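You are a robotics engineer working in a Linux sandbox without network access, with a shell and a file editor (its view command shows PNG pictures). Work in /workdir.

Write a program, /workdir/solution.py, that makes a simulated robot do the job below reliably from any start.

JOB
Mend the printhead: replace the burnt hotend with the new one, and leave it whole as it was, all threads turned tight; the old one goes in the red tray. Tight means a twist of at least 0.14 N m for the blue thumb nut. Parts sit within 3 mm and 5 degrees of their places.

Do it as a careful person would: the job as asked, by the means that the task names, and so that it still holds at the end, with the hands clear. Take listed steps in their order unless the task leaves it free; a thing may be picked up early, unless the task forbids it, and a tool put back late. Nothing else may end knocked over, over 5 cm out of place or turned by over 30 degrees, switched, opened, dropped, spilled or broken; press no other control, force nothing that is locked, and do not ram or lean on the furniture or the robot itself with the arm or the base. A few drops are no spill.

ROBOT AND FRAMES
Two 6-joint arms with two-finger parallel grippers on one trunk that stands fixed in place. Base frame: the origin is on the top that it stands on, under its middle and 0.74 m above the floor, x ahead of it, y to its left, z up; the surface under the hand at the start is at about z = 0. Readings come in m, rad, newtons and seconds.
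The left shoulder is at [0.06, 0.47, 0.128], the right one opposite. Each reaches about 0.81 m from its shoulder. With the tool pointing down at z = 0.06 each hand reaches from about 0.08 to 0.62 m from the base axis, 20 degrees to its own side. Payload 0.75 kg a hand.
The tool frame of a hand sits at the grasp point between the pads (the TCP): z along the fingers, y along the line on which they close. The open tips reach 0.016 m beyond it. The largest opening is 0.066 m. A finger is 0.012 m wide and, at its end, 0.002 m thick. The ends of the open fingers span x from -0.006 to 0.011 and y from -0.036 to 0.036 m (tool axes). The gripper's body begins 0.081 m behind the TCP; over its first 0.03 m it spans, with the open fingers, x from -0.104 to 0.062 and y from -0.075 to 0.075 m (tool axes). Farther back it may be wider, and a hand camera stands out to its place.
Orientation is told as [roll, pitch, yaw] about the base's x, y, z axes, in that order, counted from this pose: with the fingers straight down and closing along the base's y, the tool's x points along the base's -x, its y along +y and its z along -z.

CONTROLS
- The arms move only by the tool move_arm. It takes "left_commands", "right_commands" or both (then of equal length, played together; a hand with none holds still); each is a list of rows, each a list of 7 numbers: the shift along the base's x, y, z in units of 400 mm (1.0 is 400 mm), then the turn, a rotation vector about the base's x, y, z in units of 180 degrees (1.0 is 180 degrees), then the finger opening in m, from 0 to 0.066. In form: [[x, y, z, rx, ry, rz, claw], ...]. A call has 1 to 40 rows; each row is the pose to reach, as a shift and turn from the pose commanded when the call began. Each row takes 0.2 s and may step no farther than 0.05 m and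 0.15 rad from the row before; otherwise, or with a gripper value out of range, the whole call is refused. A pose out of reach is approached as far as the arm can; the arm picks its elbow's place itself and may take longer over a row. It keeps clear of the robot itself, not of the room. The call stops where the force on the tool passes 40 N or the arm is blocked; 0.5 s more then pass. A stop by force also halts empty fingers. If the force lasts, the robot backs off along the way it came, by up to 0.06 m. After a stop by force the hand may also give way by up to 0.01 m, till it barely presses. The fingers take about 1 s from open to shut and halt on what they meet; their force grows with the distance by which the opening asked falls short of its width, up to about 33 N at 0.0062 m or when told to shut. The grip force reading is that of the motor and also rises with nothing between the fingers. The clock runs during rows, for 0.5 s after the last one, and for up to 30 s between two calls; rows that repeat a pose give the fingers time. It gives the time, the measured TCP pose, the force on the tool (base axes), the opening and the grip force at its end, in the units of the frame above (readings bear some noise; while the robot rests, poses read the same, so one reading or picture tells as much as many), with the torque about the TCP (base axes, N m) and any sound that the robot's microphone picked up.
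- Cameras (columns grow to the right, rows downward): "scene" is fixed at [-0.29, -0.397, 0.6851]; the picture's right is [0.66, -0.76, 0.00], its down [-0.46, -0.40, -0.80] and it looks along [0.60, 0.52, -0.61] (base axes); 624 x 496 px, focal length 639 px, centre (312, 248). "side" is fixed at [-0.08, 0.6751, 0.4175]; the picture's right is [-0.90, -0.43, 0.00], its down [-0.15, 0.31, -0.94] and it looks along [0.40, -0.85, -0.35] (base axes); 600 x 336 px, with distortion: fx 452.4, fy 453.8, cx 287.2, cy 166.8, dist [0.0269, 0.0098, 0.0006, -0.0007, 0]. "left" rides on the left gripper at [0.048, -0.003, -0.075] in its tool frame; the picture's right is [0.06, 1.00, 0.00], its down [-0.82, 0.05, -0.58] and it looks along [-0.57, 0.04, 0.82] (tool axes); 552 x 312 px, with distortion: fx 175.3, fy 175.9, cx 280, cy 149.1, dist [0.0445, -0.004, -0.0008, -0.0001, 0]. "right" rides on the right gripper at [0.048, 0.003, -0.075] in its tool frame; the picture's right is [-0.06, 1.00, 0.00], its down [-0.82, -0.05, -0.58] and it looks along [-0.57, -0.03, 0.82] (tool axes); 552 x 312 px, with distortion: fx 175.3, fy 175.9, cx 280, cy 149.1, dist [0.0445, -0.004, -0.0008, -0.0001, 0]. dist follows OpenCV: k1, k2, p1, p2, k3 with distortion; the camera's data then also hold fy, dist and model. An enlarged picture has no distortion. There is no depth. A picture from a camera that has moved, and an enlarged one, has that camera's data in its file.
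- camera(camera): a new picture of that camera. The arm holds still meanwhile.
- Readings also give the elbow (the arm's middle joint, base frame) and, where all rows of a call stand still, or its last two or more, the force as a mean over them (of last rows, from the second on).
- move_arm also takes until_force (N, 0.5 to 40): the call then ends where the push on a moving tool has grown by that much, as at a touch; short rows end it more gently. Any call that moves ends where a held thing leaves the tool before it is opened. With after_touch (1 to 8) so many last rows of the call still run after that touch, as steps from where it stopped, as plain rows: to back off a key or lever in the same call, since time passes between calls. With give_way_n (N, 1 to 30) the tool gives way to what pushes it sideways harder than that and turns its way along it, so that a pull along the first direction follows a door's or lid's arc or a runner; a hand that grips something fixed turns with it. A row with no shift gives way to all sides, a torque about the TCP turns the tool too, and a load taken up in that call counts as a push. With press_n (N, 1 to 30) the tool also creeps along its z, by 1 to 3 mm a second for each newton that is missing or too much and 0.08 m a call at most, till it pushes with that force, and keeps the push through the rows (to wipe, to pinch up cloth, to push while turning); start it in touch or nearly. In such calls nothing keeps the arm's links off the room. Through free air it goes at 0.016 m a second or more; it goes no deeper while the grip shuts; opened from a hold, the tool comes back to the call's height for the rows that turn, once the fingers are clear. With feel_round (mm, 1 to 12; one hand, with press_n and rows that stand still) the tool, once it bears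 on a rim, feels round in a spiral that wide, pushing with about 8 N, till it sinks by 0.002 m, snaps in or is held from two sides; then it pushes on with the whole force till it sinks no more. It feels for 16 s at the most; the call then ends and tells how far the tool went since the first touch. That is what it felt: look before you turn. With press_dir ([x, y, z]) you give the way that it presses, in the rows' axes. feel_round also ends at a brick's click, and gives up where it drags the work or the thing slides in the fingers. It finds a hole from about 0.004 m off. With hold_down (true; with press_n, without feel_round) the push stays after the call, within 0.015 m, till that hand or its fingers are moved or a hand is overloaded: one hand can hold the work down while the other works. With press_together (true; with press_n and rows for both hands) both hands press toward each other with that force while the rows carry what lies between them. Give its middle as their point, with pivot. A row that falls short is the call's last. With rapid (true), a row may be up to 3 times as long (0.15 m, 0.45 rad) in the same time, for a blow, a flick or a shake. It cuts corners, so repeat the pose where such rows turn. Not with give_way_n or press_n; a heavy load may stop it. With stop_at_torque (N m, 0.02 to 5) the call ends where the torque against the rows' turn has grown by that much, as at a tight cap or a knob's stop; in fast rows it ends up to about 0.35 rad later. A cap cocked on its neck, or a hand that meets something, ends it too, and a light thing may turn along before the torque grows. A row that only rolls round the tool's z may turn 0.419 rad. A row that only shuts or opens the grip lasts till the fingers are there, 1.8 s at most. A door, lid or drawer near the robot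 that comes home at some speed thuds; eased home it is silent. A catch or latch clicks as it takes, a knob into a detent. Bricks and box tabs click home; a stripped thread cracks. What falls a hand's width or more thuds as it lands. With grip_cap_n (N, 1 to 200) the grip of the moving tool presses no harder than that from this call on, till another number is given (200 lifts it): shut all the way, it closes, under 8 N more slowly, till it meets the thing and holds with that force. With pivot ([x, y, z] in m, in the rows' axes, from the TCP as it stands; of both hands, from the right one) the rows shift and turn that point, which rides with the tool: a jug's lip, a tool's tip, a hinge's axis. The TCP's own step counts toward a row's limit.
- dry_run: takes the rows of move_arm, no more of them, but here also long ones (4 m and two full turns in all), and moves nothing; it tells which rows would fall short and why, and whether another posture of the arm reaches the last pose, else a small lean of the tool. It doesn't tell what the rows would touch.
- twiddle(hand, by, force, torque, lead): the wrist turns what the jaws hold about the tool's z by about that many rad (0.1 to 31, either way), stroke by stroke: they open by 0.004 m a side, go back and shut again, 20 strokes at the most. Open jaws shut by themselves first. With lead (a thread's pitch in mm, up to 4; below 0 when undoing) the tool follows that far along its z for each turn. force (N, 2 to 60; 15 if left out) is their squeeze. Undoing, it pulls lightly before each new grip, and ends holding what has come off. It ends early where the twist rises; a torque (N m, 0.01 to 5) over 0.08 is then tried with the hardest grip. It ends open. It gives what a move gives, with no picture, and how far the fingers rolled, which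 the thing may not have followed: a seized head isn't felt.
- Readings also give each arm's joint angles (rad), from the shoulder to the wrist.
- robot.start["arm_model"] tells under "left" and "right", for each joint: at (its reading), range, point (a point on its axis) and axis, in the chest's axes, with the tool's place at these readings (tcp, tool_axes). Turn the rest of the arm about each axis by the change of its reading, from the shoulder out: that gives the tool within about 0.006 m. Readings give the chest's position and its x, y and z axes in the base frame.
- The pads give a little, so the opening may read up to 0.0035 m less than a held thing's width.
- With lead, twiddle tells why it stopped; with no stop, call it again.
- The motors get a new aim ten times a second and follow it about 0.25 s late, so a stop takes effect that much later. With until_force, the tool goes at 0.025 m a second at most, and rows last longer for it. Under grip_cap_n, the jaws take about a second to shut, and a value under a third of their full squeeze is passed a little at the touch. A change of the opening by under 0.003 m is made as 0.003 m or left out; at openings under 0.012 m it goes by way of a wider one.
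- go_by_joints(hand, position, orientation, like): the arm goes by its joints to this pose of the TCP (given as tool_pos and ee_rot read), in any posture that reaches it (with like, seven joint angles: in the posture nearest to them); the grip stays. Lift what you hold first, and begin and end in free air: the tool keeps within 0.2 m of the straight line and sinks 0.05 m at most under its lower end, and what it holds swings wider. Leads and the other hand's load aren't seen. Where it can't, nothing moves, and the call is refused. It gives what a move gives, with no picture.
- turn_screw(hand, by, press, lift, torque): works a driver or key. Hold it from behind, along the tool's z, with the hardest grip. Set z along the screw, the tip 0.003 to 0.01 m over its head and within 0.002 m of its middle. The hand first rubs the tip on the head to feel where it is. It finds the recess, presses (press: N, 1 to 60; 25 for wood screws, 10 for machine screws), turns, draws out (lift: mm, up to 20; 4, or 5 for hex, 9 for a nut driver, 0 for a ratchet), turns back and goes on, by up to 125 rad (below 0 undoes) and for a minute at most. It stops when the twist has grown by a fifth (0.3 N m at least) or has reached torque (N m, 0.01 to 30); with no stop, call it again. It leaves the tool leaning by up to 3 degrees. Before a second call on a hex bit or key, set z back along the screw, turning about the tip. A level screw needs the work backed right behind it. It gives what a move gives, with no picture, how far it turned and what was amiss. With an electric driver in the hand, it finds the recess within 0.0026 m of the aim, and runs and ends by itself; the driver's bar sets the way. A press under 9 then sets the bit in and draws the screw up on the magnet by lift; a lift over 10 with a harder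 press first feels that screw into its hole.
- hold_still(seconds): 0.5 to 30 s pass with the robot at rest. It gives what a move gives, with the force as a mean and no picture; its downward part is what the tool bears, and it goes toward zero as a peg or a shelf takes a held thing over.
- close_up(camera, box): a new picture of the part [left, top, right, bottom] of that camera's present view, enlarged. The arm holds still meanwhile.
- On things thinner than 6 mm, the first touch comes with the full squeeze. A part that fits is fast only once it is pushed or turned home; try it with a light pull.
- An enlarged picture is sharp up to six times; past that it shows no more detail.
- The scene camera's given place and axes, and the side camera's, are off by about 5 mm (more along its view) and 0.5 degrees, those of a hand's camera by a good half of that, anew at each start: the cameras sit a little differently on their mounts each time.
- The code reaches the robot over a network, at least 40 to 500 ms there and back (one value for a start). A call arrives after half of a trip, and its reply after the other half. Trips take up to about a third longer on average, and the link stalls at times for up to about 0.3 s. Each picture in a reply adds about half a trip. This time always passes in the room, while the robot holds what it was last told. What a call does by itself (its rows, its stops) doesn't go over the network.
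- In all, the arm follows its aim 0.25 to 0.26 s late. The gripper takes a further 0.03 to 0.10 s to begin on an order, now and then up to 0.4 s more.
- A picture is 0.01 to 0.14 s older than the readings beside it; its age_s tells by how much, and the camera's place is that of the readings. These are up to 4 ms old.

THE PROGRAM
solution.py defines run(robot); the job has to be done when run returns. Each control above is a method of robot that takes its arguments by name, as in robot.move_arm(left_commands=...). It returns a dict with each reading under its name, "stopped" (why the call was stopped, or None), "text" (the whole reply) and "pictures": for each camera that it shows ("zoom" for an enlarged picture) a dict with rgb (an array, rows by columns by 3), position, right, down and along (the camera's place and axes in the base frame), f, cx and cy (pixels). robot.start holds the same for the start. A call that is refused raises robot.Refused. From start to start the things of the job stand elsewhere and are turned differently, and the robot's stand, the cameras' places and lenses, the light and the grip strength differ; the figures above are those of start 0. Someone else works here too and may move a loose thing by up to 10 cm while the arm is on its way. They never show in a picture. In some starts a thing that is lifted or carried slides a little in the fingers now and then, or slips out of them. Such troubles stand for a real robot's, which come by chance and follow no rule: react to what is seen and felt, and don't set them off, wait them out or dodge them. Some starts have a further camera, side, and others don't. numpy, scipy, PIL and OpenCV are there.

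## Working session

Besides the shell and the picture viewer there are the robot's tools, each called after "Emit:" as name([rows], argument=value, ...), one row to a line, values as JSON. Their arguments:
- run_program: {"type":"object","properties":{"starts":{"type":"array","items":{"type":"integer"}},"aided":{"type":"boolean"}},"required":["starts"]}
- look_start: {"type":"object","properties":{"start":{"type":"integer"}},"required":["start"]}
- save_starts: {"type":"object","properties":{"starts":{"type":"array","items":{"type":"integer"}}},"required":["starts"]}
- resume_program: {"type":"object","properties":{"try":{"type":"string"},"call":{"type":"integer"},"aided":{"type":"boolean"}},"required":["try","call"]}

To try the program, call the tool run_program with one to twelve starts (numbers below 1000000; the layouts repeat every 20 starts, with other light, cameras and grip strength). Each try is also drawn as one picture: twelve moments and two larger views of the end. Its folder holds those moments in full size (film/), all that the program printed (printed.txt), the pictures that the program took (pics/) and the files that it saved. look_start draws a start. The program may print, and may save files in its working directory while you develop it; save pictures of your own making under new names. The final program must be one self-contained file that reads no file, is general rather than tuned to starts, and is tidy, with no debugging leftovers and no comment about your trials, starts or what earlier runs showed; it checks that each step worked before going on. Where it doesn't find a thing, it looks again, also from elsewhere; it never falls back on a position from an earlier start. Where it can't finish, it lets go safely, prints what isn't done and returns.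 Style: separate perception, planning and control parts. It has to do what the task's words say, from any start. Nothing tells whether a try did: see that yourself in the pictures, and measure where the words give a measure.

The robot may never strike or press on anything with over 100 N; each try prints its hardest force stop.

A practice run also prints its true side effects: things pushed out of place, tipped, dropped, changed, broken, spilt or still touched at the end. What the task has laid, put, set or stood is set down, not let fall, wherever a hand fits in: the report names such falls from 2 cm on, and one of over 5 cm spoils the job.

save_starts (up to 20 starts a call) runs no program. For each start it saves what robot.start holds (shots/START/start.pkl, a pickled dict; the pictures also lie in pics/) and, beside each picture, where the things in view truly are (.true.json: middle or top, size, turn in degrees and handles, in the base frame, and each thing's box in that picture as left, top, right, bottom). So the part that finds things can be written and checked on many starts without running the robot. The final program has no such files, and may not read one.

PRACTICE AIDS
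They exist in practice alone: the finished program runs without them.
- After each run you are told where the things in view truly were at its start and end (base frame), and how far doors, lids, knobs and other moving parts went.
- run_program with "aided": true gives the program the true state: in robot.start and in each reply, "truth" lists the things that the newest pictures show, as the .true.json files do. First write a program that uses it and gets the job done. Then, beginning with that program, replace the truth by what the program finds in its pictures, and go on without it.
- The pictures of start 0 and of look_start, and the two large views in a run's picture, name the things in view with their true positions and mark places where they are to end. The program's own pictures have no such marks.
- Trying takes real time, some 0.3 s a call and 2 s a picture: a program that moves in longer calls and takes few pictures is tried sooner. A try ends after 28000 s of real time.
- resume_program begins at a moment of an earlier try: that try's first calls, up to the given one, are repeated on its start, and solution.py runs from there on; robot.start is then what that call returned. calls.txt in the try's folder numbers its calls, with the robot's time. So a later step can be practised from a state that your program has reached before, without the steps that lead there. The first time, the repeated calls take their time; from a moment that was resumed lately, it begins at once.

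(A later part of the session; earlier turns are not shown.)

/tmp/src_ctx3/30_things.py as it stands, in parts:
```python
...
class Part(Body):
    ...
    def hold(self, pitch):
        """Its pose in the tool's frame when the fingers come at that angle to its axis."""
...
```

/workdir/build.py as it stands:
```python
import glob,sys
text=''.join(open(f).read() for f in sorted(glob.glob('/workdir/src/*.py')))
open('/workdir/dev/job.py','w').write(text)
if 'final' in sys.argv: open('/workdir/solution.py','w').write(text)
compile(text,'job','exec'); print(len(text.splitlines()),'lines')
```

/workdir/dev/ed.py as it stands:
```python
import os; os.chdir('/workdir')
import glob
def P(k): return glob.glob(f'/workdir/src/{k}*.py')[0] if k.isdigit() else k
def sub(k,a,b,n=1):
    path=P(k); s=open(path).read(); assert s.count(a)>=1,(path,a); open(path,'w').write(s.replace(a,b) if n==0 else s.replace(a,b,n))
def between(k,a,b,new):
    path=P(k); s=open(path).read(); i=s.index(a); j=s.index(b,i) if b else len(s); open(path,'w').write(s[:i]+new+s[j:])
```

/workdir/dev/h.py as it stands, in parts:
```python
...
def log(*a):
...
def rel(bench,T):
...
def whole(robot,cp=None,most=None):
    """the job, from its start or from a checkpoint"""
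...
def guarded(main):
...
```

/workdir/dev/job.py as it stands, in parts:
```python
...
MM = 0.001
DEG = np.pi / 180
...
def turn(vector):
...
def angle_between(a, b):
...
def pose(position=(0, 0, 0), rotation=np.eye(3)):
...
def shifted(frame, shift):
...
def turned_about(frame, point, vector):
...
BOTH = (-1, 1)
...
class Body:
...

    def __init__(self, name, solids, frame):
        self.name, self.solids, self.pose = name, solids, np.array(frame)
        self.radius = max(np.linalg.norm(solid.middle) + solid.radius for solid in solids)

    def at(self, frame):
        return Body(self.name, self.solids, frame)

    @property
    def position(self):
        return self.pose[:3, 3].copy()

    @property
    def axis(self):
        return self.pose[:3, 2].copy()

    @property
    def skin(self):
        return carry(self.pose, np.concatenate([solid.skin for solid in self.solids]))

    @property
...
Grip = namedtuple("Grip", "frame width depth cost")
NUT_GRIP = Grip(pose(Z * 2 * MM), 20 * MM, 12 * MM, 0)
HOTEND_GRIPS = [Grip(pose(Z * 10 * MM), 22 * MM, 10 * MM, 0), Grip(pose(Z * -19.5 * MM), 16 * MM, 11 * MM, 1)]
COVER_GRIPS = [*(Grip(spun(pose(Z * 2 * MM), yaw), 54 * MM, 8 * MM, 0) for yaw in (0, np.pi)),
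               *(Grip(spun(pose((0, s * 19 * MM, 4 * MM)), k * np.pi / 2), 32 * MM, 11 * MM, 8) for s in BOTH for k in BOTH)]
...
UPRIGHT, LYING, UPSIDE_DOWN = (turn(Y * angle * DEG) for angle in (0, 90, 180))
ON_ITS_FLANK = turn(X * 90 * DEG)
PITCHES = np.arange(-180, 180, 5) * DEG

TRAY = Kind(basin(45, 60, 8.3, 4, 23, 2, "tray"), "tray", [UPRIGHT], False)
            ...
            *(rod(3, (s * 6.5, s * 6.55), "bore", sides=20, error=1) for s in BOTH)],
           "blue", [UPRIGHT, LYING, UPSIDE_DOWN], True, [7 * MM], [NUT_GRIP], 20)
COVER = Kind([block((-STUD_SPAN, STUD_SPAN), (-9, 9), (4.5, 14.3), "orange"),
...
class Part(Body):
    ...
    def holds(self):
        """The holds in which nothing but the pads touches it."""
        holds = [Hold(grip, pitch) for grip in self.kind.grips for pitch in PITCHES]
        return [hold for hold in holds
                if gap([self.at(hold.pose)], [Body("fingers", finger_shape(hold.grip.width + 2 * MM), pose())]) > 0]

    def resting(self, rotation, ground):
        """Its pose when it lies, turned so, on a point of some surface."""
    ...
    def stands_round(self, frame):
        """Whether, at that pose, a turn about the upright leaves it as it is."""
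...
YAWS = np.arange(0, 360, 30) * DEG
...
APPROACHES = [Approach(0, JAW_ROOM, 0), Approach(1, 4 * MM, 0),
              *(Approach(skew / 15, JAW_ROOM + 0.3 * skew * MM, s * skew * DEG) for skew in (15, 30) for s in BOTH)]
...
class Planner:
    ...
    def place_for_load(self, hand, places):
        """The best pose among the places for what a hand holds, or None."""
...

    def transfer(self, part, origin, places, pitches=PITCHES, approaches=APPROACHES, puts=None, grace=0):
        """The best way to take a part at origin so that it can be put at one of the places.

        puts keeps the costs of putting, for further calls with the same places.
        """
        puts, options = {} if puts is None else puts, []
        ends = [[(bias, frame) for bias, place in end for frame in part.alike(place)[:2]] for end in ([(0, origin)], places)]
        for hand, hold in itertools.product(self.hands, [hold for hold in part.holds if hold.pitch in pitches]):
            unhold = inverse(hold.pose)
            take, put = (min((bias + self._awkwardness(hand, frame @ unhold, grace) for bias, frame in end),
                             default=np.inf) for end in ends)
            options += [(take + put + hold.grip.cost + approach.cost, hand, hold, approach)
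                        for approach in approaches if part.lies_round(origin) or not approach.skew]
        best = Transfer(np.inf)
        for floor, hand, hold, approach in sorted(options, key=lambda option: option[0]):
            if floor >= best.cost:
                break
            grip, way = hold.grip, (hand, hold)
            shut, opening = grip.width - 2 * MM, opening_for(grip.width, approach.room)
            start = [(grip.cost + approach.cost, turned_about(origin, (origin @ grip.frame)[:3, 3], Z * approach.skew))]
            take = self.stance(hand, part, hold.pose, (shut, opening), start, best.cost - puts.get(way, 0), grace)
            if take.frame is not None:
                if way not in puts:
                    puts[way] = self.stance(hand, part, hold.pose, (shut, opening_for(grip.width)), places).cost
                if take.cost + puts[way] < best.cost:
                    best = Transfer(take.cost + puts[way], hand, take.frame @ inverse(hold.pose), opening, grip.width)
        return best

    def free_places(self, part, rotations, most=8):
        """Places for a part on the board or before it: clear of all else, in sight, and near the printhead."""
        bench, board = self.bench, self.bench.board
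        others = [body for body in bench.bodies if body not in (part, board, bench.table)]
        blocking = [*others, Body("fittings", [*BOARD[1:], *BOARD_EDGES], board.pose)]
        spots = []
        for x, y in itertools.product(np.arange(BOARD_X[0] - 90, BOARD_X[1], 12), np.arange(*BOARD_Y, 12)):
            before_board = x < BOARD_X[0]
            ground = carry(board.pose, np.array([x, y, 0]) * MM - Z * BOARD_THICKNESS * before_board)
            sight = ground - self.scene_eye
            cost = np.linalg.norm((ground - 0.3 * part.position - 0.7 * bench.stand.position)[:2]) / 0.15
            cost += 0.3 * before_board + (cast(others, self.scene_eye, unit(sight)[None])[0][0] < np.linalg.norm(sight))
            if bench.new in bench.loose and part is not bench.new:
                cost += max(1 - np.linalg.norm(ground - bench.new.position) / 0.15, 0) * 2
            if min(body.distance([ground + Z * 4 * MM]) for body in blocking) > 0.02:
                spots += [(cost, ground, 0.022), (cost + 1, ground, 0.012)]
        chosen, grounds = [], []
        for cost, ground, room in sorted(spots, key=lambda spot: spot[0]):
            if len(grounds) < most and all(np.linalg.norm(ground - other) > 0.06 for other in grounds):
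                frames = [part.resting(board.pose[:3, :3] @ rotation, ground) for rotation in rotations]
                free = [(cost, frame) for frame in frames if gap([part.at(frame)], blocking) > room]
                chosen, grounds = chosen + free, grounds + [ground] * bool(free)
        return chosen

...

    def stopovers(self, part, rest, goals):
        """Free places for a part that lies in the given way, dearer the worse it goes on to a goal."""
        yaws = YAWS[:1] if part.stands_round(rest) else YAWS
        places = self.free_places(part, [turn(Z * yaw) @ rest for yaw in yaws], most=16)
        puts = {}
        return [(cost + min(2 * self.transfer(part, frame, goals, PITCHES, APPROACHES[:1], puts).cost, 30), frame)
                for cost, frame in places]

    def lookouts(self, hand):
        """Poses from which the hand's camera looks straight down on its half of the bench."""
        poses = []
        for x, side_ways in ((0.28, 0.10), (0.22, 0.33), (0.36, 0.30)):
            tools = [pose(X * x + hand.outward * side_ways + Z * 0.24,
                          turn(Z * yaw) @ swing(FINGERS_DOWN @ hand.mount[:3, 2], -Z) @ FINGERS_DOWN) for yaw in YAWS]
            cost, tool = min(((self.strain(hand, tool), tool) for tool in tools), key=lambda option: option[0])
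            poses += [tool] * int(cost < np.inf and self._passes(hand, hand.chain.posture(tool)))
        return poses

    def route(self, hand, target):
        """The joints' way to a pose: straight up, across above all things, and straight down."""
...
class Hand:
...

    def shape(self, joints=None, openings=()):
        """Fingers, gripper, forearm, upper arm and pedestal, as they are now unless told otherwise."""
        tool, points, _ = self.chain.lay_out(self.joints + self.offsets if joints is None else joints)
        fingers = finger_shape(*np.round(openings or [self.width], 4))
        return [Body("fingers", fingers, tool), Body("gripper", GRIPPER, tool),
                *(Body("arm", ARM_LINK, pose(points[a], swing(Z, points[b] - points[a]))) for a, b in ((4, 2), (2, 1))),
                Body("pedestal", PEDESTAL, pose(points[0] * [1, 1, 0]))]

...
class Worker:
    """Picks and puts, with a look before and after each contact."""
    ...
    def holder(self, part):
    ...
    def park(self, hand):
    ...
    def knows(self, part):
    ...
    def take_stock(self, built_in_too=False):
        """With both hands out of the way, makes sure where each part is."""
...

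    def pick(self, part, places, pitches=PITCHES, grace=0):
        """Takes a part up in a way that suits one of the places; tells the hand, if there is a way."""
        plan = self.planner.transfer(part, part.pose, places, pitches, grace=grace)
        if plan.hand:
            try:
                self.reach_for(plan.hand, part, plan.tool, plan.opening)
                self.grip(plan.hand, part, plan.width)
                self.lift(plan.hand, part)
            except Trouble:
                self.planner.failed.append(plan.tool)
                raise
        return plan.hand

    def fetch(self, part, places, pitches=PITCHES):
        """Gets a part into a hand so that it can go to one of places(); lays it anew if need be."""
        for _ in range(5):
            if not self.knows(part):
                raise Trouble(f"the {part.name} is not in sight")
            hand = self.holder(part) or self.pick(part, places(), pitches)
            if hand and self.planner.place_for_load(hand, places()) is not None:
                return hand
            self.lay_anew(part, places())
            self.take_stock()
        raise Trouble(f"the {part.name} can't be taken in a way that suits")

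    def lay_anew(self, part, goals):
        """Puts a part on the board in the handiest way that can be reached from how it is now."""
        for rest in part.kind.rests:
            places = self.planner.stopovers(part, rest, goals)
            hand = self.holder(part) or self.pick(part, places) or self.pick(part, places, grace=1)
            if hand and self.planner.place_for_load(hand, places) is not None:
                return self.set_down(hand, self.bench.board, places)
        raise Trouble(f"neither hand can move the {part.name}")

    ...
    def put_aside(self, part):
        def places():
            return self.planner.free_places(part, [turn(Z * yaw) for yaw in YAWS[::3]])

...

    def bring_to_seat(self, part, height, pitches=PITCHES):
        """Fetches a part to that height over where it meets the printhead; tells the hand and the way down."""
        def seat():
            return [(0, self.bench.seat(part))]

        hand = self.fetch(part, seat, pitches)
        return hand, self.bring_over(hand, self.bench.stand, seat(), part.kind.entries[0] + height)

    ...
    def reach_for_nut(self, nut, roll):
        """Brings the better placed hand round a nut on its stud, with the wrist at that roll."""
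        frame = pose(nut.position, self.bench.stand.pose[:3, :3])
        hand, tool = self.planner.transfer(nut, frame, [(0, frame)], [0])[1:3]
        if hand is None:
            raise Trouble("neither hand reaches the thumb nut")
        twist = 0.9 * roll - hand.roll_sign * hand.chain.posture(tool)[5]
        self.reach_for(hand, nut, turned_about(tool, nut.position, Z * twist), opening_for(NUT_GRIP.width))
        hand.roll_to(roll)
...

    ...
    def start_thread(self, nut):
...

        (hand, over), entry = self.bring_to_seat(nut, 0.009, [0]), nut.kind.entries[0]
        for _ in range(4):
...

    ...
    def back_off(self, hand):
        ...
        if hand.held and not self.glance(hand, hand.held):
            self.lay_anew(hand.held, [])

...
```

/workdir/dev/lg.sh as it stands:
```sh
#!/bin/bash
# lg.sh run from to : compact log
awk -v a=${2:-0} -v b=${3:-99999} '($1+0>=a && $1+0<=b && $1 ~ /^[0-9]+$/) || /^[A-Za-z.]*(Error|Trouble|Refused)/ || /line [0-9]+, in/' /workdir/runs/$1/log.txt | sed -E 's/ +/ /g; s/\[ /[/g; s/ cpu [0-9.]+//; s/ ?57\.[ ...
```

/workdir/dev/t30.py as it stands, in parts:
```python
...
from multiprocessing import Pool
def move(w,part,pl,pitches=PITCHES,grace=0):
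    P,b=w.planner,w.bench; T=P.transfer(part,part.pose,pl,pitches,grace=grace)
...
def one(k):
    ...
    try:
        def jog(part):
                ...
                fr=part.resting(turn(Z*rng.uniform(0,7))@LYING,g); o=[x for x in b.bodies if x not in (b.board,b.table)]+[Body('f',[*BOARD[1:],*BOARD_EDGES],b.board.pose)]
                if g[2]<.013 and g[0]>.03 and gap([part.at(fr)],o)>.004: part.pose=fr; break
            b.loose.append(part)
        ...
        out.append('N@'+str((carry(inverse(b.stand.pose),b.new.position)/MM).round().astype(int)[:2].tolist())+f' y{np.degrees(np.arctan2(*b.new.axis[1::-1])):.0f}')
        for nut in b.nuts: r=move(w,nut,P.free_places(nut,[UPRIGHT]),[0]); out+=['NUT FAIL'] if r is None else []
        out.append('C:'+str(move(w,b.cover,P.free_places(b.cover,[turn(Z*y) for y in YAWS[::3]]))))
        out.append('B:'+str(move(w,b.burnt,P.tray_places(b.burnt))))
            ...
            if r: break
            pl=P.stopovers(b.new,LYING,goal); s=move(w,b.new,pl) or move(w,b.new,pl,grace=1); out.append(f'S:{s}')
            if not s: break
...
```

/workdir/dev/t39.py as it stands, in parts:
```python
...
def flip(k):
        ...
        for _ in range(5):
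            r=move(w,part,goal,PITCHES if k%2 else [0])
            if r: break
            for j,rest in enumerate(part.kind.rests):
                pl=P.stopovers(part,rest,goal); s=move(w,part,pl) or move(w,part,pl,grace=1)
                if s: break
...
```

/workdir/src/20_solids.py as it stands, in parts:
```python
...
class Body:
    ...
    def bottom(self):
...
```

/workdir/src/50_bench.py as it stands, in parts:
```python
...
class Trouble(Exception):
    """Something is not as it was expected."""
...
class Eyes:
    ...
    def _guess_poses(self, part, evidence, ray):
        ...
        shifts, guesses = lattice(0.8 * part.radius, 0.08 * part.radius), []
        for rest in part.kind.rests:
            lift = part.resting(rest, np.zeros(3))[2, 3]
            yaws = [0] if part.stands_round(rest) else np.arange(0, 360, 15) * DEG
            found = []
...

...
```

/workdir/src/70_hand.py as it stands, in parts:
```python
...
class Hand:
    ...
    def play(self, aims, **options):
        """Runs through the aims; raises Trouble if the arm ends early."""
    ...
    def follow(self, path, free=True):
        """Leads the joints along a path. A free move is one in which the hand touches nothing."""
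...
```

```bash
cd /workdir/dev; export OMP_NUM_THREADS=1 OPENBLAS_NUM_THREADS=1; python3 - <<'E'
from ed import *
sub('30','''NUT_GRIP = Grip(pose(Z * 2 * MM), 20 * MM, 12 * MM, 0)
''','''NUT_GRIP = Grip(pose(Z * 2 * MM), 20 * MM, 12 * MM, 0)
NUT_GRIPS = [NUT_GRIP, Grip(pose(Z * -1.5 * MM), 20 * MM, 13 * MM, 4)]
''')
sub('30','[7 * MM], [NUT_GRIP], 20)','[7 * MM], NUT_GRIPS, 20)')
between('60','    def free_places(self','        """Places for a part on the board','''    def free_places(self, part, rest, most=8):
''')
sub('60','''        """Places for a part on the board or before it: clear of all else, in sight, and near the printhead."""
        bench, board = self.bench, self.bench.board
''','''        """Places for a part to lie in that way: on the board or before it, clear of all else and in sight."""
        bench, board = self.bench, self.bench.board
        rotations = [board.pose[:3, :3] @ turn(Z * yaw) @ rest for yaw in (YAWS[:1] if part.stands_round(rest) else YAWS)]
''')
sub('60','part.resting(board.pose[:3, :3] @ rotation, ground) for','part.resting(rotation, ground) for')
between('60','    def stopovers(self','    def lookouts','''    def stopovers(self, part, rank, goals):
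        """Free places for a part in one of its rests, dearer the worse it goes on to a handier one or a goal."""
        onward, puts = self.free_places(part, part.kind.rests[rank - 1]) if rank else goals, {}
        return [(cost + min(2 * self.transfer(part, frame, onward, PITCHES, APPROACHES[:1], puts).cost, 50), frame)
                for cost, frame in self.free_places(part, part.kind.rests[rank], most=16)]

''')
sub('80','''        for rest in part.kind.rests:
            places = self.planner.stopovers(part, rest, goals)
''','''        for rank in range(len(part.kind.rests)):
            places = self.planner.stopovers(part, rank, goals)
''')
sub('80','self.planner.free_places(part, [turn(Z * yaw) for yaw in YAWS[::3]])','self.planner.free_places(part, UPRIGHT)')
sub('dev/t30.py','P.free_places(nut,[UPRIGHT])','P.free_places(nut,UPRIGHT)')
sub('dev/t30.py','[turn(Z*y) for y in YAWS[::3]]','UPRIGHT')
sub('dev/t30.py','P.stopovers(b.new,LYING,goal)','P.stopovers(b.new,0,goal)')
sub('dev/t39.py','P.stopovers(part,rest,goal)','P.stopovers(part,j,goal)')
sub('dev/t39.py','g[0]>.03','g[0]>.12')
E
cd ..; python3 build.py; cd dev; nohup python3 t39.py 0 16 > /tmp/t39.txt 2>&1 &
sleep 560; cat /tmp/t39.txt
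```

```text
1966 lines
0 thumb nut rest1 [-25, -95] S1:r21.0* S0:r12.2 N:r3.5 183s
1 fan cover rest1 [14, 96] S1:l37.6 S0:l18.1 N:l2.4 105s
2 thumb nut rest2 [-26, 98] S1:l23.9 S0:l9.9 N:l2.0 165s
3 fan cover rest2 [82, 135] S2:l30.9 S1:l63.6 S1:l37.5 S0:l18.5 N:l2.4 272s
4 thumb nut rest1 [66, -52] S1:r17.5 S0:r10.2 N:r1.9 166s
```

```bash
cd /workdir/dev; cat >> h.py <<'E'
def inject(drops,seed=0):
    """drops: {(part name, n-th carry): tilt in degrees}; lets the part go somewhere on its way"""
    rng=np.random.default_rng(seed); _travel=Worker.travel; count={}
    def travel(self,hand,target):
        p=hand.held
        if p: count[p.name]=count.get(p.name,0)+1
        if not p or (p.name,count[p.name]) not in drops: return _travel(self,hand,target)
        self.park(hand.partner); path=self.planner.route(hand,target); hand.follow(path[:max(2,int(len(path)*rng.uniform(.1,.9)))])
        tilt=drops[p.name,count[p.name]]
        if tilt:
            hand.move(shifted(hand.tool,Z*max(.16-hand.bottom(hand.tool),0)))
            for s in BOTH:
                try: hand.move(turned_about(hand.tool,p.position,p.pose[:3,0]*s*tilt*DEG)); break
                except Trouble: pass
        log('DROP',p.name,rel(self.bench,p.pose))
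        for hand.opening in (.066,0.): hand.play([hand.aim])
        raise Trouble('injected drop')
    Worker.travel=travel
E
sleep 500; cat /tmp/t39.txt
```

```text
0 thumb nut rest1 [-25, -95] S1:r21.0* S0:r12.2 N:r3.5 183s
1 fan cover rest1 [14, 96] S1:l37.6 S0:l18.1 N:l2.4 105s
2 thumb nut rest2 [-26, 98] S1:l23.9 S0:l9.9 N:l2.0 165s
3 fan cover rest2 [82, 135] S2:l30.9 S1:l63.6 S1:l37.5 S0:l18.5 N:l2.4 272s
4 thumb nut rest1 [66, -52] S1:r17.5 S0:r10.2 N:r1.9 166s
5 fan cover rest1 [75, 111] S1:l37.8 S0:l15.9 N:l1.3 139s
6 thumb nut rest2 [1, -106] S1:r64.4 S1:r18.8 S0:r12.5 S0:r7.5 S0:r7.5 N:None 449s
7 fan cover rest2 [-1, 102] S2:l37.8 S1:l43.1 S0:l16.5 N:l1.2 216s
```

```bash
cd /workdir/dev; export OMP_NUM_THREADS=1 OPENBLAS_NUM_THREADS=1; cat /tmp/t39.txt | tail -n +9; pkill -f t39.py; python3 - <<'E'
from ed import *
sub('30','PITCHES = np.arange(-180, 180, 5) * DEG\n','')
sub('30','for pitch in PITCHES]','for pitch in np.arange(-180, 180, 5) * DEG]')
sub('60','places, pitches=PITCHES, approaches','places, in_line=False, approaches')
sub('60','''        puts keeps the costs of putting, for further calls with the same places.''','''        in_line asks for the part's axis along the tool's. puts keeps the costs of putting,
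        for further calls with the same places.''')
sub('60','if hold.pitch in pitches]','if not (in_line and hold.pitch)]')
between('60','    def stopovers(self','    def lookouts','''    def stopovers(self, part, rank, goals, in_line):
        """Free places for a part in one of its rests, dearer the worse it goes on to a handier one or a goal."""
        onward = (self.free_places(part, part.kind.rests[rank - 1]), False) if rank else (goals, in_line)
        puts = {}
        return [(cost + min(2 * self.transfer(part, frame, *onward, APPROACHES[:1], puts).cost, 50), frame)
                for cost, frame in self.free_places(part, part.kind.rests[rank], most=16)]

''')
sub('80','def pick(self, part, places, pitches=PITCHES, grace=0):','def pick(self, part, places, in_line=False, grace=0):')
sub('80','places, pitches, grace=grace)','places, in_line, grace=grace)')
between('80','    def fetch(self','            hand = self.holder(part) or self.pick(part, places) or','''    def fetch(self, part, places, in_line=False):
        """Gets a part into a hand so that it can go to one of places(); lays it anew if need be."""
        for _ in range(6):
            if not self.knows(part):
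                raise Trouble(f"the {part.name} is not in sight")
            hand = self.holder(part) or self.pick(part, places(), in_line)
            if hand and (hand.holds_in_line or not in_line) and self.planner.place_for_load(hand, places()) is not None:
                return hand
            self.lay_anew(part, places(), in_line)
            self.take_stock()
        raise Trouble(f"the {part.name} can't be taken in a way that suits")

    def lay_anew(self, part, goals=(), in_line=False):
        """Puts a part on the board in the handiest way that can be reached from how it is now."""
        for rank in range(len(part.kind.rests)):
            places = self.planner.stopovers(part, rank, goals, in_line)
''')
sub('80','self.lay_anew(hand.held, [])','self.lay_anew(hand.held)',0)
sub('80','def bring_to_seat(self, part, height, pitches=PITCHES):','def bring_to_seat(self, part, height, in_line=False):')
sub('80','self.fetch(part, seat, pitches)','self.fetch(part, seat, in_line)')
sub('80','self.bring_to_seat(nut, 0.009, [0])','self.bring_to_seat(nut, 0.009, in_line=True)')
sub('80','[(0, frame)], [0])[1:3]','[(0, frame)], in_line=True)[1:3]')
sub('70','''    def shape(self, joints=None''','''    @property
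    def holds_in_line(self):
        return angle_between(self.grasp[:3, 2], -Z) < 8 * DEG

    def shape(self, joints=None''')
sub('dev/t30.py','pitches=PITCHES','pitches=False'); sub('dev/t30.py',',[0])',',True)',0); sub('dev/t30.py','P.stopovers(b.new,0,goal)','P.stopovers(b.new,0,goal,False)')
sub('dev/t39.py','PITCHES if k%2 else [0]','not k%2'); sub('dev/t39.py','P.stopovers(part,j,goal)','P.stopovers(part,j,goal,not k%2)')
E
cd ..; python3 build.py; grep -n PITCHES dev/job.py; cd dev; nohup sh -c "python3 t39.py 6 7; python3 t30.py 0 20" > /tmp/t30.txt 2>&1 &
sleep 575; cat /tmp/t30.txt
```

```text
1971 lines
6 thumb nut rest2 [1, -106] S1:r64.4 S1:r18.8 S0:r13.8 N:r3.0 194s
0 N@[-84, 113] y81 C:l2.7 B:r5.4 N:l5.4 35s
1 N@[-13, -114] y29 C:l3.1 B:r5.1 S:r17.7* N:r5.1 57s
2 N@[-28, -93] y-73 C:l2.3 B:r6.1 N:r6.7 34s
3 N@[-55, 177] y31 C:l4.0 B:r5.1 S:l18.1 N:l6.4 57s
4 N@[-65, 106] y-97 C:l3.6 B:r4.9 S:l15.8 N:l5.5 59s
5 N@[-14, 127] y-136 C:l3.0 B:r5.7 S:l16.1* N:l5.3 62s
6 N@[-45, 197] y172 C:l3.1 B:r5.4 S:l13.6 N:l4.9 58s
7 N@[-16, -116] y140 C:l2.3 B:r5.3 S:r15.9 N:l6.4 53s
8 N@[-78, 187] y5 C:r2.9 B:r4.9 S:l13.8 N:l5.4 53s
9 N@[-89, 110] y32 C:l2.6 B:r5.8 N:l5.1 37s
10 N@[-61, 153] y142 C:l3.2 B:r4.9 N:l8.5* 38s
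11 N@[-159, 8] y-1 C:l2.7 B:r5.2 N:l5.8 41s
12 N@[-137, 173] y-6 C:l2.5 B:r5.5 N:l7.9* 40s
13 N@[-207, 211] y80 C:l2.5 B:r6.0 S:l20.2* N:l5.5 55s
14 N@[-57, 186] y50 C:r3.4 B:r4.9 S:l16.5 N:l5.5 58s
```

```bash
cd /workdir; sleep 100; tail -5 /tmp/t30.txt; pkill -f t30.py; cp -r src src_031; cat > solution.py <<'E'
import sys; sys.path.insert(0,'/workdir/dev')
from h import *
S=int(os.getcwd().split('start')[-1])
D={14:{('thumb nut',1):0,('fan cover',1):0},15:{('burnt hotend',1):0,('thumb nut',3):0},16:{('fan cover',1):70,('new hotend',1):0},
   17:{('thumb nut',2):60,('fan cover',2):0},18:{('new hotend',2):0,('thumb nut',4):0},0:{('burnt hotend',1):0,('fan cover',2):70}}
inject(D.get(S,{}),S)
run=guarded(lambda robot: whole(robot,most=18))
E
```

```text
14 N@[-57, 186] y50 C:r3.4 B:r4.9 S:l16.5 N:l5.5 58s
15 N@[-20, -99] y103 C:l2.2 B:r5.3 S:l17.4 N:l5.9 55s
16 N@[-68, 151] y-107 C:r3.3 B:r4.9 S:l14.9 N:l5.6 56s
17 N@[-7, 189] y-12 C:l3.6 B:r5.2 S:l13.9 N:l5.6 48s
18 N@[-24, 129] y-134 C:r3.4 B:r4.9 S:l15.7 N:l5.5 49s
```

Emit:
run_program(starts=[14,15,16,17,18,0,5,10], aided=true)

```text
start 14: the program ran to its end; ended at 668 s after 348 calls; force stops 0; side effects: hot end is still touched; picture: runs/031_start14/film.png
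truly, at the start (base frame, m): new hotend middle [0.228, 0.206, 0.023], turned 140.0 degrees; orange fan cover middle [0.285, 0.02, 0.087], turned -90.0 degrees; blue thumb nut middle [0.285, 0.058, 0.108], turned -90.0 degrees; blue thumb nut middle [0.285, -0.018, 0.108], turned -90.0 degrees; burnt hotend middle [0.285, 0.02, 0.074], turned -90.0 degrees; head scrap top [0.27, -0.185, 0.016], turned -90.0 degrees; red tray middle [0.27, -0.185, 0.024], turned -90.0 degrees; printhead middle [0.285, 0.02, 0.06], turned -90.0 degrees; printhead kit board middle [0.3, 0.02, 0.019], turned -90.0 degrees; leaflet middle [0.599, -0.075, 0.133], turned -84.0 degrees; blue cloth middle [0.314, 0.465, 0.023], its own corners [[0.237, 0.488, 0.001], [0.244, 0.376, 0.007], [0.391, 0.499, 0.001], [0.298, 0.526, 0.018]], 21% lying open
truly, at the end (base frame, m): new hotend middle [0.223, 0.218, 0.188], turned 133.0 degrees; orange fan cover middle [0.174, -0.022, 0.021], turned -74.0 degrees; blue thumb nut middle [0.303, 0.128, 0.019], turned -70.0 degrees; blue thumb nut middle [0.341, -0.062, 0.019], turned 140.0 degrees; burnt hotend middle [0.27, -0.184, 0.027], turned 1.0 degrees; head scrap top [0.27, -0.185, 0.016], turned -90.0 degrees; printhead middle [0.285, 0.02, 0.06], turned -90.0 degrees; printhead kit board middle [0.3, 0.02, 0.019], turned -90.0 degrees; red tray middle [0.27, -0.185, 0.024], turned -90.0 degrees; blue cloth middle [0.314, 0.465, 0.023], its own corners [[0.237, 0.488, 0.001], [0.244, 0.376, 0.007], [0.391, 0.499, 0.001], [0.298, 0.526, 0.018]], 21% lying open
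Trouble: injected drop.
Trouble: injected drop.
Trouble: neither hand can move the new hotend.
Trouble: neither hand can move the new hotend.
Trouble: neither hand can move the new hotend.
Trouble: neither hand can move the new hotend.
Trouble: neither hand can move the new hotend.
Trouble: neither hand can move the new hotend.
Trouble: neither hand can move the new hotend.
Trouble: neither hand can move the new hotend.
Trouble: neither hand can move the new hotend.
Trouble: neither hand can move the new hotend.
Trouble: neither hand can move the new hotend.
Trouble: neither hand can move the new hotend.
Trouble: neither hand can move the new hotend.
Trouble: neither hand can move the new hotend.
Not done: fit the new hotend; fit the fan cover; screw a thumb nut tight; screw a thumb nut tight

start 15: the program ran to its end; ended at 1009 s after 826 calls; force stops 0; side effects: none; picture: runs/031_start15/film.png
truly, at the start (base frame, m): new hotend middle [0.215, -0.029, 0.023], turned -167.0 degrees; orange fan cover middle [0.235, 0.07, 0.087], turned -90.0 degrees; blue thumb nut middle [0.235, 0.108, 0.108], turned -90.0 degrees; blue thumb nut middle [0.235, 0.032, 0.108], turned -90.0 degrees; burnt hotend middle [0.235, 0.07, 0.074], turned -90.0 degrees; head scrap top [0.22, -0.135, 0.016], turned -90.0 degrees; printhead middle [0.235, 0.07, 0.06], turned -90.0 degrees; leaflet middle [0.497, 0.062, 0.133], turned -88.0 degrees; red tray middle [0.22, -0.135, 0.024], turned -90.0 degrees; printhead kit board middle [0.25, 0.07, 0.019], turned -90.0 degrees; blue cloth middle [0.264, 0.515, 0.023], its own corners [[0.187, 0.539, 0.001], [0.194, 0.426, 0.007], [0.341, 0.549, 0.001], [0.248, 0.576, 0.018]], 21% lying open
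truly, at the end (base frame, m): new hotend middle [0.235, 0.07, 0.074], turned -99.0 degrees; orange fan cover middle [0.235, 0.07, 0.088], turned -90.0 degrees; blue thumb nut middle [0.182, 0.179, 0.019], turned -46.0 degrees; blue thumb nut middle [0.386, 0.081, 0.01], turned -174.0 degrees; burnt hotend middle [0.219, -0.136, 0.027], turned -150.0 degrees; head scrap top [0.22, -0.138, 0.016], turned -89.0 degrees; blue cloth middle [0.264, 0.515, 0.023], its own corners [[0.187, 0.539, 0.001], [0.194, 0.426, 0.007], [0.341, 0.549, 0.001], [0.248, 0.576, 0.018]], 21% lying open; red tray middle [0.22, -0.138, 0.024], turned -89.0 degrees; printhead middle [0.235, 0.07, 0.06], turned -90.0 degrees; printhead kit board middle [0.25, 0.07, 0.019], turned -90.0 degrees
Trouble: injected drop.
Trouble: injected drop.
Trouble: the thumb nut is not in sight.
Trouble: the thumb nut is not in sight.
Trouble: the thumb nut is not in sight.
Trouble: the thumb nut is not in sight.
Trouble: the thumb nut is not in sight.
Trouble: the thumb nut is not in sight.
Trouble: the thumb nut is not in sight.
Trouble: the thumb nut is not in sight.
Trouble: the thumb nut is not in sight.
Trouble: the thumb nut is not in sight.
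Not done: screw a thumb nut tight; screw a thumb nut tight

start 16: the program ran to its end; ended at 1492 s after 854 calls; force stops 1, the hardest at 51 N; side effects: none; picture: runs/031_start16/film.png
truly, at the start (base frame, m): new hotend middle [0.217, 0.171, 0.023], turned -17.0 degrees; orange fan cover middle [0.285, 0.02, 0.087], turned -90.0 degrees; blue thumb nut middle [0.285, 0.058, 0.108], turned -90.0 degrees; blue thumb nut middle [0.285, -0.018, 0.108], turned -90.0 degrees; burnt hotend middle [0.285, 0.02, 0.074], turned -90.0 degrees; head scrap top [0.27, -0.185, 0.016], turned -90.0 degrees; printhead middle [0.285, 0.02, 0.06], turned -90.0 degrees; red tray middle [0.27, -0.185, 0.024], turned -90.0 degrees; printhead kit board middle [0.3, 0.02, 0.019], turned -90.0 degrees; blue cloth middle [0.314, 0.465, 0.023], its own corners [[0.237, 0.489, 0.001], [0.244, 0.376, 0.007], [0.391, 0.499, 0.001], [0.298, 0.526, 0.018]], 21% lying open; leaflet middle [0.598, -0.089, 0.133], turned -87.0 degrees
truly, at the end (base frame, m): new hotend middle [0.284, 0.021, 0.074], turned 163.0 degrees; orange fan cover middle [0.285, 0.021, 0.087], turned -90.0 degrees; blue thumb nut middle [0.285, 0.058, 0.108], turned 90.0 degrees; blue thumb nut middle [0.285, -0.018, 0.108], turned 101.0 degrees; burnt hotend middle [0.274, -0.184, 0.027], turned -1.0 degrees; head scrap top [0.27, -0.185, 0.016], turned -90.0 degrees; blue cloth middle [0.314, 0.465, 0.023], its own corners [[0.237, 0.489, 0.001], [0.244, 0.376, 0.007], [0.391, 0.499, 0.001], [0.298, 0.526, 0.018]], 21% lying open; red tray middle [0.27, -0.185, 0.024], turned -90.0 degrees; printhead middle [0.285, 0.02, 0.06], turned -90.0 degrees
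Trouble: injected drop.
Trouble: injected drop.
Trouble: the arm stopped: stopped in row 2 (left hand): the force on the tool passed its limit at 51 N (the readings are from after the stop); the commanded pose is now the measured one.
The hotend is replaced, the cover is on and both nuts are tight.

start 17: the program ran to its end; ended at 1210 s after 841 calls; force stops 0; side effects: none; picture: runs/031_start17/film.png
truly, at the start (base frame, m): new hotend middle [0.228, 0.259, 0.024], turned 78.0 degrees; orange fan cover middle [0.235, 0.07, 0.087], turned -90.0 degrees; blue thumb nut middle [0.235, 0.108, 0.108], turned -90.0 degrees; blue thumb nut middle [0.235, 0.032, 0.108], turned -90.0 degrees; burnt hotend middle [0.235, 0.07, 0.074], turned -90.0 degrees; head scrap top [0.22, -0.135, 0.016], turned -90.0 degrees; printhead middle [0.235, 0.07, 0.06], turned -90.0 degrees; red tray middle [0.22, -0.135, 0.024], turned -90.0 degrees; printhead kit board middle [0.25, 0.07, 0.019], turned -90.0 degrees; leaflet middle [0.52, 0.071, 0.133], turned -82.0 degrees; blue cloth middle [0.264, 0.515, 0.023], its own corners [[0.187, 0.539, 0.001], [0.194, 0.426, 0.007], [0.341, 0.549, 0.001], [0.248, 0.576, 0.018]], 21% lying open
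truly, at the end (base frame, m): new hotend middle [0.234, 0.07, 0.074], turned -12.0 degrees; orange fan cover middle [0.235, 0.07, 0.087], turned -90.0 degrees; blue thumb nut middle [0.235, 0.108, 0.108], turned 145.0 degrees; blue thumb nut middle [0.235, 0.032, 0.108], turned 81.0 degrees; burnt hotend middle [0.219, -0.137, 0.027], turned -121.0 degrees; head scrap top [0.221, -0.134, 0.016], turned -89.0 degrees; blue cloth middle [0.264, 0.515, 0.023], its own corners [[0.187, 0.539, 0.001], [0.194, 0.426, 0.007], [0.341, 0.549, 0.001], [0.248, 0.576, 0.018]], 21% lying open; red tray middle [0.221, -0.134, 0.024], turned -89.0 degrees; printhead middle [0.235, 0.07, 0.06], turned -90.0 degrees; printhead kit board middle [0.25, 0.07, 0.019], turned -90.0 degrees
Trouble: injected drop.
Trouble: injected drop.
The hotend is replaced, the cover is on and both nuts are tight.

start 18: the program ran to its end; ended at 1406 s after 849 calls; force stops 0; side effects: none; picture: runs/031_start18/film.png
truly, at the start (base frame, m): new hotend middle [0.261, 0.149, 0.023], turned -44.0 degrees; orange fan cover middle [0.285, 0.02, 0.087], turned -90.0 degrees; blue thumb nut middle [0.285, 0.058, 0.108], turned -90.0 degrees; blue thumb nut middle [0.285, -0.018, 0.108], turned -90.0 degrees; burnt hotend middle [0.285, 0.02, 0.074], turned -90.0 degrees; head scrap top [0.27, -0.185, 0.016], turned -90.0 degrees; red tray middle [0.27, -0.185, 0.024], turned -90.0 degrees; printhead middle [0.285, 0.02, 0.06], turned -90.0 degrees; printhead kit board middle [0.3, 0.02, 0.019], turned -90.0 degrees; leaflet middle [0.574, 0.072, 0.133], turned -96.0 degrees; blue cloth middle [0.314, 0.465, 0.023], its own corners [[0.237, 0.489, 0.001], [0.244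, 0.376, 0.007], [0.391, 0.499, 0.001], [0.298, 0.526, 0.018]], 21% lying open
truly, at the end (base frame, m): new hotend middle [0.286, 0.02, 0.074], turned -163.0 degrees; orange fan cover middle [0.285, 0.021, 0.087], turned -90.0 degrees; blue thumb nut middle [0.285, 0.058, 0.108], turned -15.0 degrees; blue thumb nut middle [0.285, -0.018, 0.108], turned 98.0 degrees; burnt hotend middle [0.271, -0.184, 0.027], turned 0.0 degrees; head scrap top [0.27, -0.185, 0.016], turned -90.0 degrees; blue cloth middle [0.314, 0.464, 0.021], its own corners [[0.237, 0.489, 0.001], [0.244, 0.376, 0.007], [0.391, 0.501, 0.001], [0.299, 0.524, 0.008]], 22% lying open; red tray middle [0.27, -0.185, 0.024], turned -90.0 degrees; printhead middle [0.285, 0.02, 0.06], turned -90.0 degrees
Trouble: injected drop.
Trouble: injected drop.
The hotend is replaced, the cover is on and both nuts are tight.

start 0: the program ran to its end; ended at 1108 s after 847 calls; force stops 0; side effects: none; picture: runs/031_start0/film.png
truly, at the start (base frame, m): new hotend middle [0.201, 0.133, 0.023], turned 171.0 degrees; orange fan cover middle [0.285, 0.02, 0.087], turned -90.0 degrees; blue thumb nut middle [0.285, 0.058, 0.108], turned -90.0 degrees; blue thumb nut middle [0.285, -0.018, 0.108], turned -90.0 degrees; burnt hotend middle [0.285, 0.02, 0.074], turned -90.0 degrees; head scrap top [0.27, -0.185, 0.016], turned -90.0 degrees; red tray middle [0.27, -0.185, 0.024], turned -90.0 degrees; printhead middle [0.285, 0.02, 0.06], turned -90.0 degrees; printhead kit board middle [0.3, 0.02, 0.019], turned -90.0 degrees; leaflet middle [0.583, -0.059, 0.133], turned -101.0 degrees; blue cloth middle [0.314, 0.465, 0.023], its own corners [[0.237, 0.489, 0.001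], [0.244, 0.376, 0.007], [0.391, 0.499, 0.001], [0.298, 0.526, 0.018]], 21% lying open
truly, at the end (base frame, m): new hotend middle [0.285, 0.02, 0.074], turned 18.0 degrees; orange fan cover middle [0.285, 0.02, 0.087], turned -90.0 degrees; blue thumb nut middle [0.284, 0.057, 0.108], turned -75.0 degrees; blue thumb nut middle [0.285, -0.019, 0.108], turned 52.0 degrees; burnt hotend middle [0.27, -0.188, 0.027], turned 121.0 degrees; head scrap top [0.27, -0.188, 0.016], turned -89.0 degrees; blue cloth middle [0.314, 0.465, 0.023], its own corners [[0.237, 0.489, 0.001], [0.244, 0.376, 0.007], [0.391, 0.499, 0.001], [0.298, 0.526, 0.018]], 21% lying open; red tray middle [0.27, -0.188, 0.024], turned -89.0 degrees; printhead middle [0.285, 0.019, 0.06], turned -90.0 degrees
Trouble: injected drop.
Trouble: injected drop.
Trouble: the thumb nut is not where it was expected.
The hotend is replaced, the cover is on and both nuts are tight.

start 5: the program ran to its end; ended at 1007 s after 761 calls; force stops 0; side effects: none; picture: runs/031_start5/film.png
truly, at the start (base frame, m): new hotend middle [0.221, 0.197, 0.023], turned -46.0 degrees; orange fan cover middle [0.235, 0.07, 0.087], turned -90.0 degrees; blue thumb nut middle [0.235, 0.108, 0.108], turned -90.0 degrees; blue thumb nut middle [0.235, 0.032, 0.108], turned -90.0 degrees; burnt hotend middle [0.235, 0.07, 0.074], turned -90.0 degrees; head scrap top [0.22, -0.135, 0.016], turned -90.0 degrees; printhead middle [0.235, 0.07, 0.06], turned -90.0 degrees; red tray middle [0.22, -0.135, 0.024], turned -90.0 degrees; printhead kit board middle [0.25, 0.07, 0.019], turned -90.0 degrees; leaflet middle [0.515, 0.052, 0.133], turned -99.0 degrees; blue cloth middle [0.264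, 0.515, 0.023], its own corners [[0.187, 0.539, 0.001], [0.194, 0.426, 0.007], [0.341, 0.549, 0.001], [0.248, 0.576, 0.018]], 21% lying open
truly, at the end (base frame, m): new hotend middle [0.235, 0.07, 0.074], turned -27.0 degrees; orange fan cover middle [0.235, 0.07, 0.087], turned -91.0 degrees; blue thumb nut middle [0.235, 0.108, 0.108], turned 103.0 degrees; blue thumb nut middle [0.235, 0.032, 0.108], turned 86.0 degrees; burnt hotend middle [0.22, -0.141, 0.027], turned -90.0 degrees; head scrap top [0.22, -0.135, 0.016], turned -90.0 degrees; blue cloth middle [0.263, 0.514, 0.023], its own corners [[0.187, 0.539, 0.001], [0.194, 0.425, 0.008], [0.341, 0.549, 0.001], [0.249, 0.577, 0.018]], 21% lying open; red tray middle [0.22, -0.135, 0.024], turned -90.0 degrees; printhead middle [0.235, 0.07, 0.06], turned -90.0 degrees; printhead kit board middle [0.25, 0.07, 0.019], turned -90.0 degrees
The hotend is replaced, the cover is on and both nuts are tight.

start 10: the program ran to its end; ended at 1146 s after 744 calls; force stops 0; side effects: none; picture: runs/031_start10/film.png
truly, at the start (base frame, m): new hotend middle [0.224, 0.173, 0.023], turned -128.0 degrees; orange fan cover middle [0.285, 0.02, 0.087], turned -90.0 degrees; blue thumb nut middle [0.285, 0.058, 0.108], turned -90.0 degrees; blue thumb nut middle [0.285, -0.018, 0.108], turned -90.0 degrees; burnt hotend middle [0.285, 0.02, 0.074], turned -90.0 degrees; head scrap top [0.27, -0.185, 0.016], turned -90.0 degrees; printhead middle [0.285, 0.02, 0.06], turned -90.0 degrees; red tray middle [0.27, -0.185, 0.024], turned -90.0 degrees; printhead kit board middle [0.3, 0.02, 0.019], turned -90.0 degrees; leaflet middle [0.557, -0.043, 0.133], turned -93.0 degrees
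truly, at the end (base frame, m): new hotend middle [0.286, 0.021, 0.074], turned 12.0 degrees; orange fan cover middle [0.285, 0.021, 0.087], turned -90.0 degrees; blue thumb nut middle [0.285, 0.059, 0.108], turned 72.0 degrees; blue thumb nut middle [0.285, -0.017, 0.108], turned 94.0 degrees; burnt hotend middle [0.271, -0.183, 0.027], turned 0.0 degrees; head scrap top [0.27, -0.185, 0.016], turned -90.0 degrees; blue cloth middle [0.314, 0.465, 0.023], its own corners [[0.237, 0.489, 0.001], [0.244, 0.376, 0.007], [0.391, 0.499, 0.001], [0.298, 0.526, 0.018]], 21% lying open; red tray middle [0.27, -0.185, 0.024], turned -90.0 degrees; printhead middle [0.285, 0.021, 0.06], turned -90.0 degrees
Trouble: the thumb nut is not where it was expected.
The hotend is replaced, the cover is on and both nuts are tight.
```

```bash
cd /workdir; f(){ grep -E "==|TROUBLE|<reach>|<find|<gone|SOUND|DROP" runs/031_start$1/log.txt | sed -E 's/ +/ /g; s/ cpu.*//' | cut -c1-140 | head -${2:-60}; }; f 14 28; dev/lg.sh 031_start14 305 335; echo; f 15 50 | tail -32
```

```text
 4 4 <find_seated> tray False
 6 4 <find> tray scene True [ 267.3 -194.2 12. ] [ 0. -0. 57.3]
 6 4 <find_seated> new hotend False
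 8 4 <find> new hotend scene True [229.2 197.7 22.9] [37.1 43.7 0. ]
 8 4 == put_aside thumb nut
 8 4 <reach> right thumb nut lean 0 wrist az -86 cam up open 34
 91 148 DROP thumb nut [ 55.4 -115.7 130.5] z[-0.7 -1. 57.3]
 93 153 TROUBLE injected drop
 103 158 <find_seated> thumb nut False
 105 158 <find> thumb nut scene True [339.2 -71.2 18.5] [ -0. 0. -57.3]
 105 158 == put_aside thumb nut
 105 158 <reach> left thumb nut lean 0 wrist az 96 cam up open 34
 209 316 == put_aside fan cover
 209 316 <reach> right fan cover lean 25 wrist az -90 cam up open 66
 224 383 DROP fan cover [-78.1 -28.7 139.9] z[ 0.4 0.8 57.3]
 226 388 TROUBLE injected drop
 236 394 <find_seated> fan cover False
 238 394 <find> fan cover scene True [172. -34.8 14.5] [-0. 0. 57.3]
 238 394 == scrap burnt hotend
 238 394 <reach> right burnt hotend lean 45 wrist az -75 cam down open 36
 278 456 == build_in new hotend
 278 456 <reach> left new hotend lean 0 wrist az -160 cam up open 48
 292 494 TROUBLE neither hand can move the new hotend
 296 504 TROUBLE the new hotend is not where it was expected
 296 504 TROUBLE neither hand can move the new hotend
 300 516 TROUBLE the new hotend is not where it was expected
 300 516 TROUBLE neither hand can move the new hotend
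 304 528 TROUBLE the new hotend is not where it was expected
 308 540 TROUBLE the new hotend is not where it was expected
 308 540 l (306/375) corr 0.2 | new hotend [(3/141)/(0/0)] at [-62.8 184. 153.8] z[17.1 8. -54.1] T[-59 192 178] y135 t88 tool [16.2 -0.5 32.8] w16.8
 308 540 TROUBLE neither hand can move the new hotend
 312 552 TROUBLE the new hotend is not where it was expected
 312 552 l (310/375) corr 0.2 | new hotend [(2/136)/(0/0)] at [-63.1 185.1 153.4] z[17.1 8.2 -54.1] T[-59 192 177] y135 t88 tool [16.4 -0.9 32.9] w16.8
 312 552 TROUBLE neither hand can move the new hotend
 316 564 TROUBLE the new hotend is not where it was expected
 316 564 l (299/349) corr 0.2 | new hotend [(8/128)/(0/0)] at [-63.6 185.9 153.3] z[17.1 8.2 -54.1] T[-60 193 177] y135 t88 tool [16.3 -0.8 32.6] w16.8
 316 564 TROUBLE neither hand can move the new hotend
 320 577 TROUBLE the new hotend is not where it was expected
 320 577 l (290/338) corr 0.2 | new hotend [(2/134)/(0/0)] at [-63.8 186.5 153.2] z[17.1 8.3 -54.1] T[-60 194 177] y135 t88 tool [16.4 -0.7 32.6] w16.8
 320 577 TROUBLE neither hand can move the new hotend
 324 588 TROUBLE the new hotend is not where it was expected
 324 588 l (298/364) corr 0.1 | new hotend [(4/140)/(0/0)] at [-64.3 187.2 152.8] z[17.1 8.4 -54.1] T[-60 194 176] y134 t88 tool [16.3 -0.7 32.8] w16.8
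 324 588 TROUBLE neither hand can move the new hotend
 328 600 TROUBLE the new hotend is not where it was expected
 328 600 l (304/362) corr 0.5 | new hotend [(2/136)/(0/0)] at [-65. 187.6 152.3] z[17. 8.4 -54.1] T[-61 195 176] y134 t89 tool [15.9 -0.3 32.9] w16.8
 328 600 TROUBLE neither hand can move the new hotend
 332 612 TROUBLE the new hotend is not where it was expected
 332 612 l (299/349) corr 0.3 | new hotend [(8/137)/(0/0)] at [-65.1 189.2 152.5] z[17. 8.6 -54. ] T[-61 196 176] y134 t89 tool [16.3 -1.1 32.7] w16.8
 332 612 TROUBLE neither hand can move the new hotend

 298 396 <find> burnt hotend scene True [227.8 -54.8 22.9] [56.8 -7.3 -0. ]
 298 396 == scrap burnt hotend
 298 396 <reach> right burnt hotend lean 25 wrist az -7 cam down open 24
 339 450 == build_in new hotend
 339 450 <reach> left new hotend lean 10 wrist az 45 cam up open 30
 380 506 <reach> left new hotend lean 35 wrist az 30 cam down open 36
 455 576 == build_in fan cover
 455 576 <reach> left fan cover lean 5 wrist az -59 cam up open 66
 507 622 == screw_on thumb nut
 507 622 <reach> left thumb nut lean 1 wrist az 124 cam down open 34
 522 639 DROP thumb nut [ 1.2 35.9 136.9] z[-0.2 0.2 57.3]
 524 643 TROUBLE injected drop
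 534 648 <find_seated> thumb nut False
 535 648 <find> thumb nut scene False [228. 100. 149.3] [ 0.3 -0.2 57.3]
 536 648 <find> thumb nut scene False [228. 100. 149.3] [ 0.3 -0.2 57.3]
 539 655 <find> thumb nut left False [228. 100. 149.3] [ 0.3 -0.2 57.3]
 545 659 <find> thumb nut left False [228. 100. 149.3] [ 0.3 -0.2 57.3]
 549 665 <find> thumb nut left False [228. 100. 149.3] [ 0.3 -0.2 57.3]
 553 677 <find> thumb nut right False [228. 100. 149.3] [ 0.3 -0.2 57.3]
 556 681 <find> thumb nut right False [228. 100. 149.3] [ 0.3 -0.2 57.3]
 559 684 <find> thumb nut right False [228. 100. 149.3] [ 0.3 -0.2 57.3]
 560 689 TROUBLE the thumb nut is not in sight
 568 689 <find_seated> thumb nut False
 569 689 <find> thumb nut scene False [228. 100. 149.3] [ 0.3 -0.2 57.3]
 570 689 <find> thumb nut scene False [228. 100. 149.3] [ 0.3 -0.2 57.3]
 573 696 <find> thumb nut left False [228. 100. 149.3] [ 0.3 -0.2 57.3]
 578 700 <find> thumb nut left False [228. 100. 149.3] [ 0.3 -0.2 57.3]
 582 705 <find> thumb nut left False [228. 100. 149.3] [ 0.3 -0.2 57.3]
 586 716 <find> thumb nut right False [228. 100. 149.3] [ 0.3 -0.2 57.3]
 589 720 <find> thumb nut right False [228. 100. 149.3] [ 0.3 -0.2 57.3]
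 590 725 TROUBLE the thumb nut is not in sight
 598 725 <find_seated> thumb nut False
```

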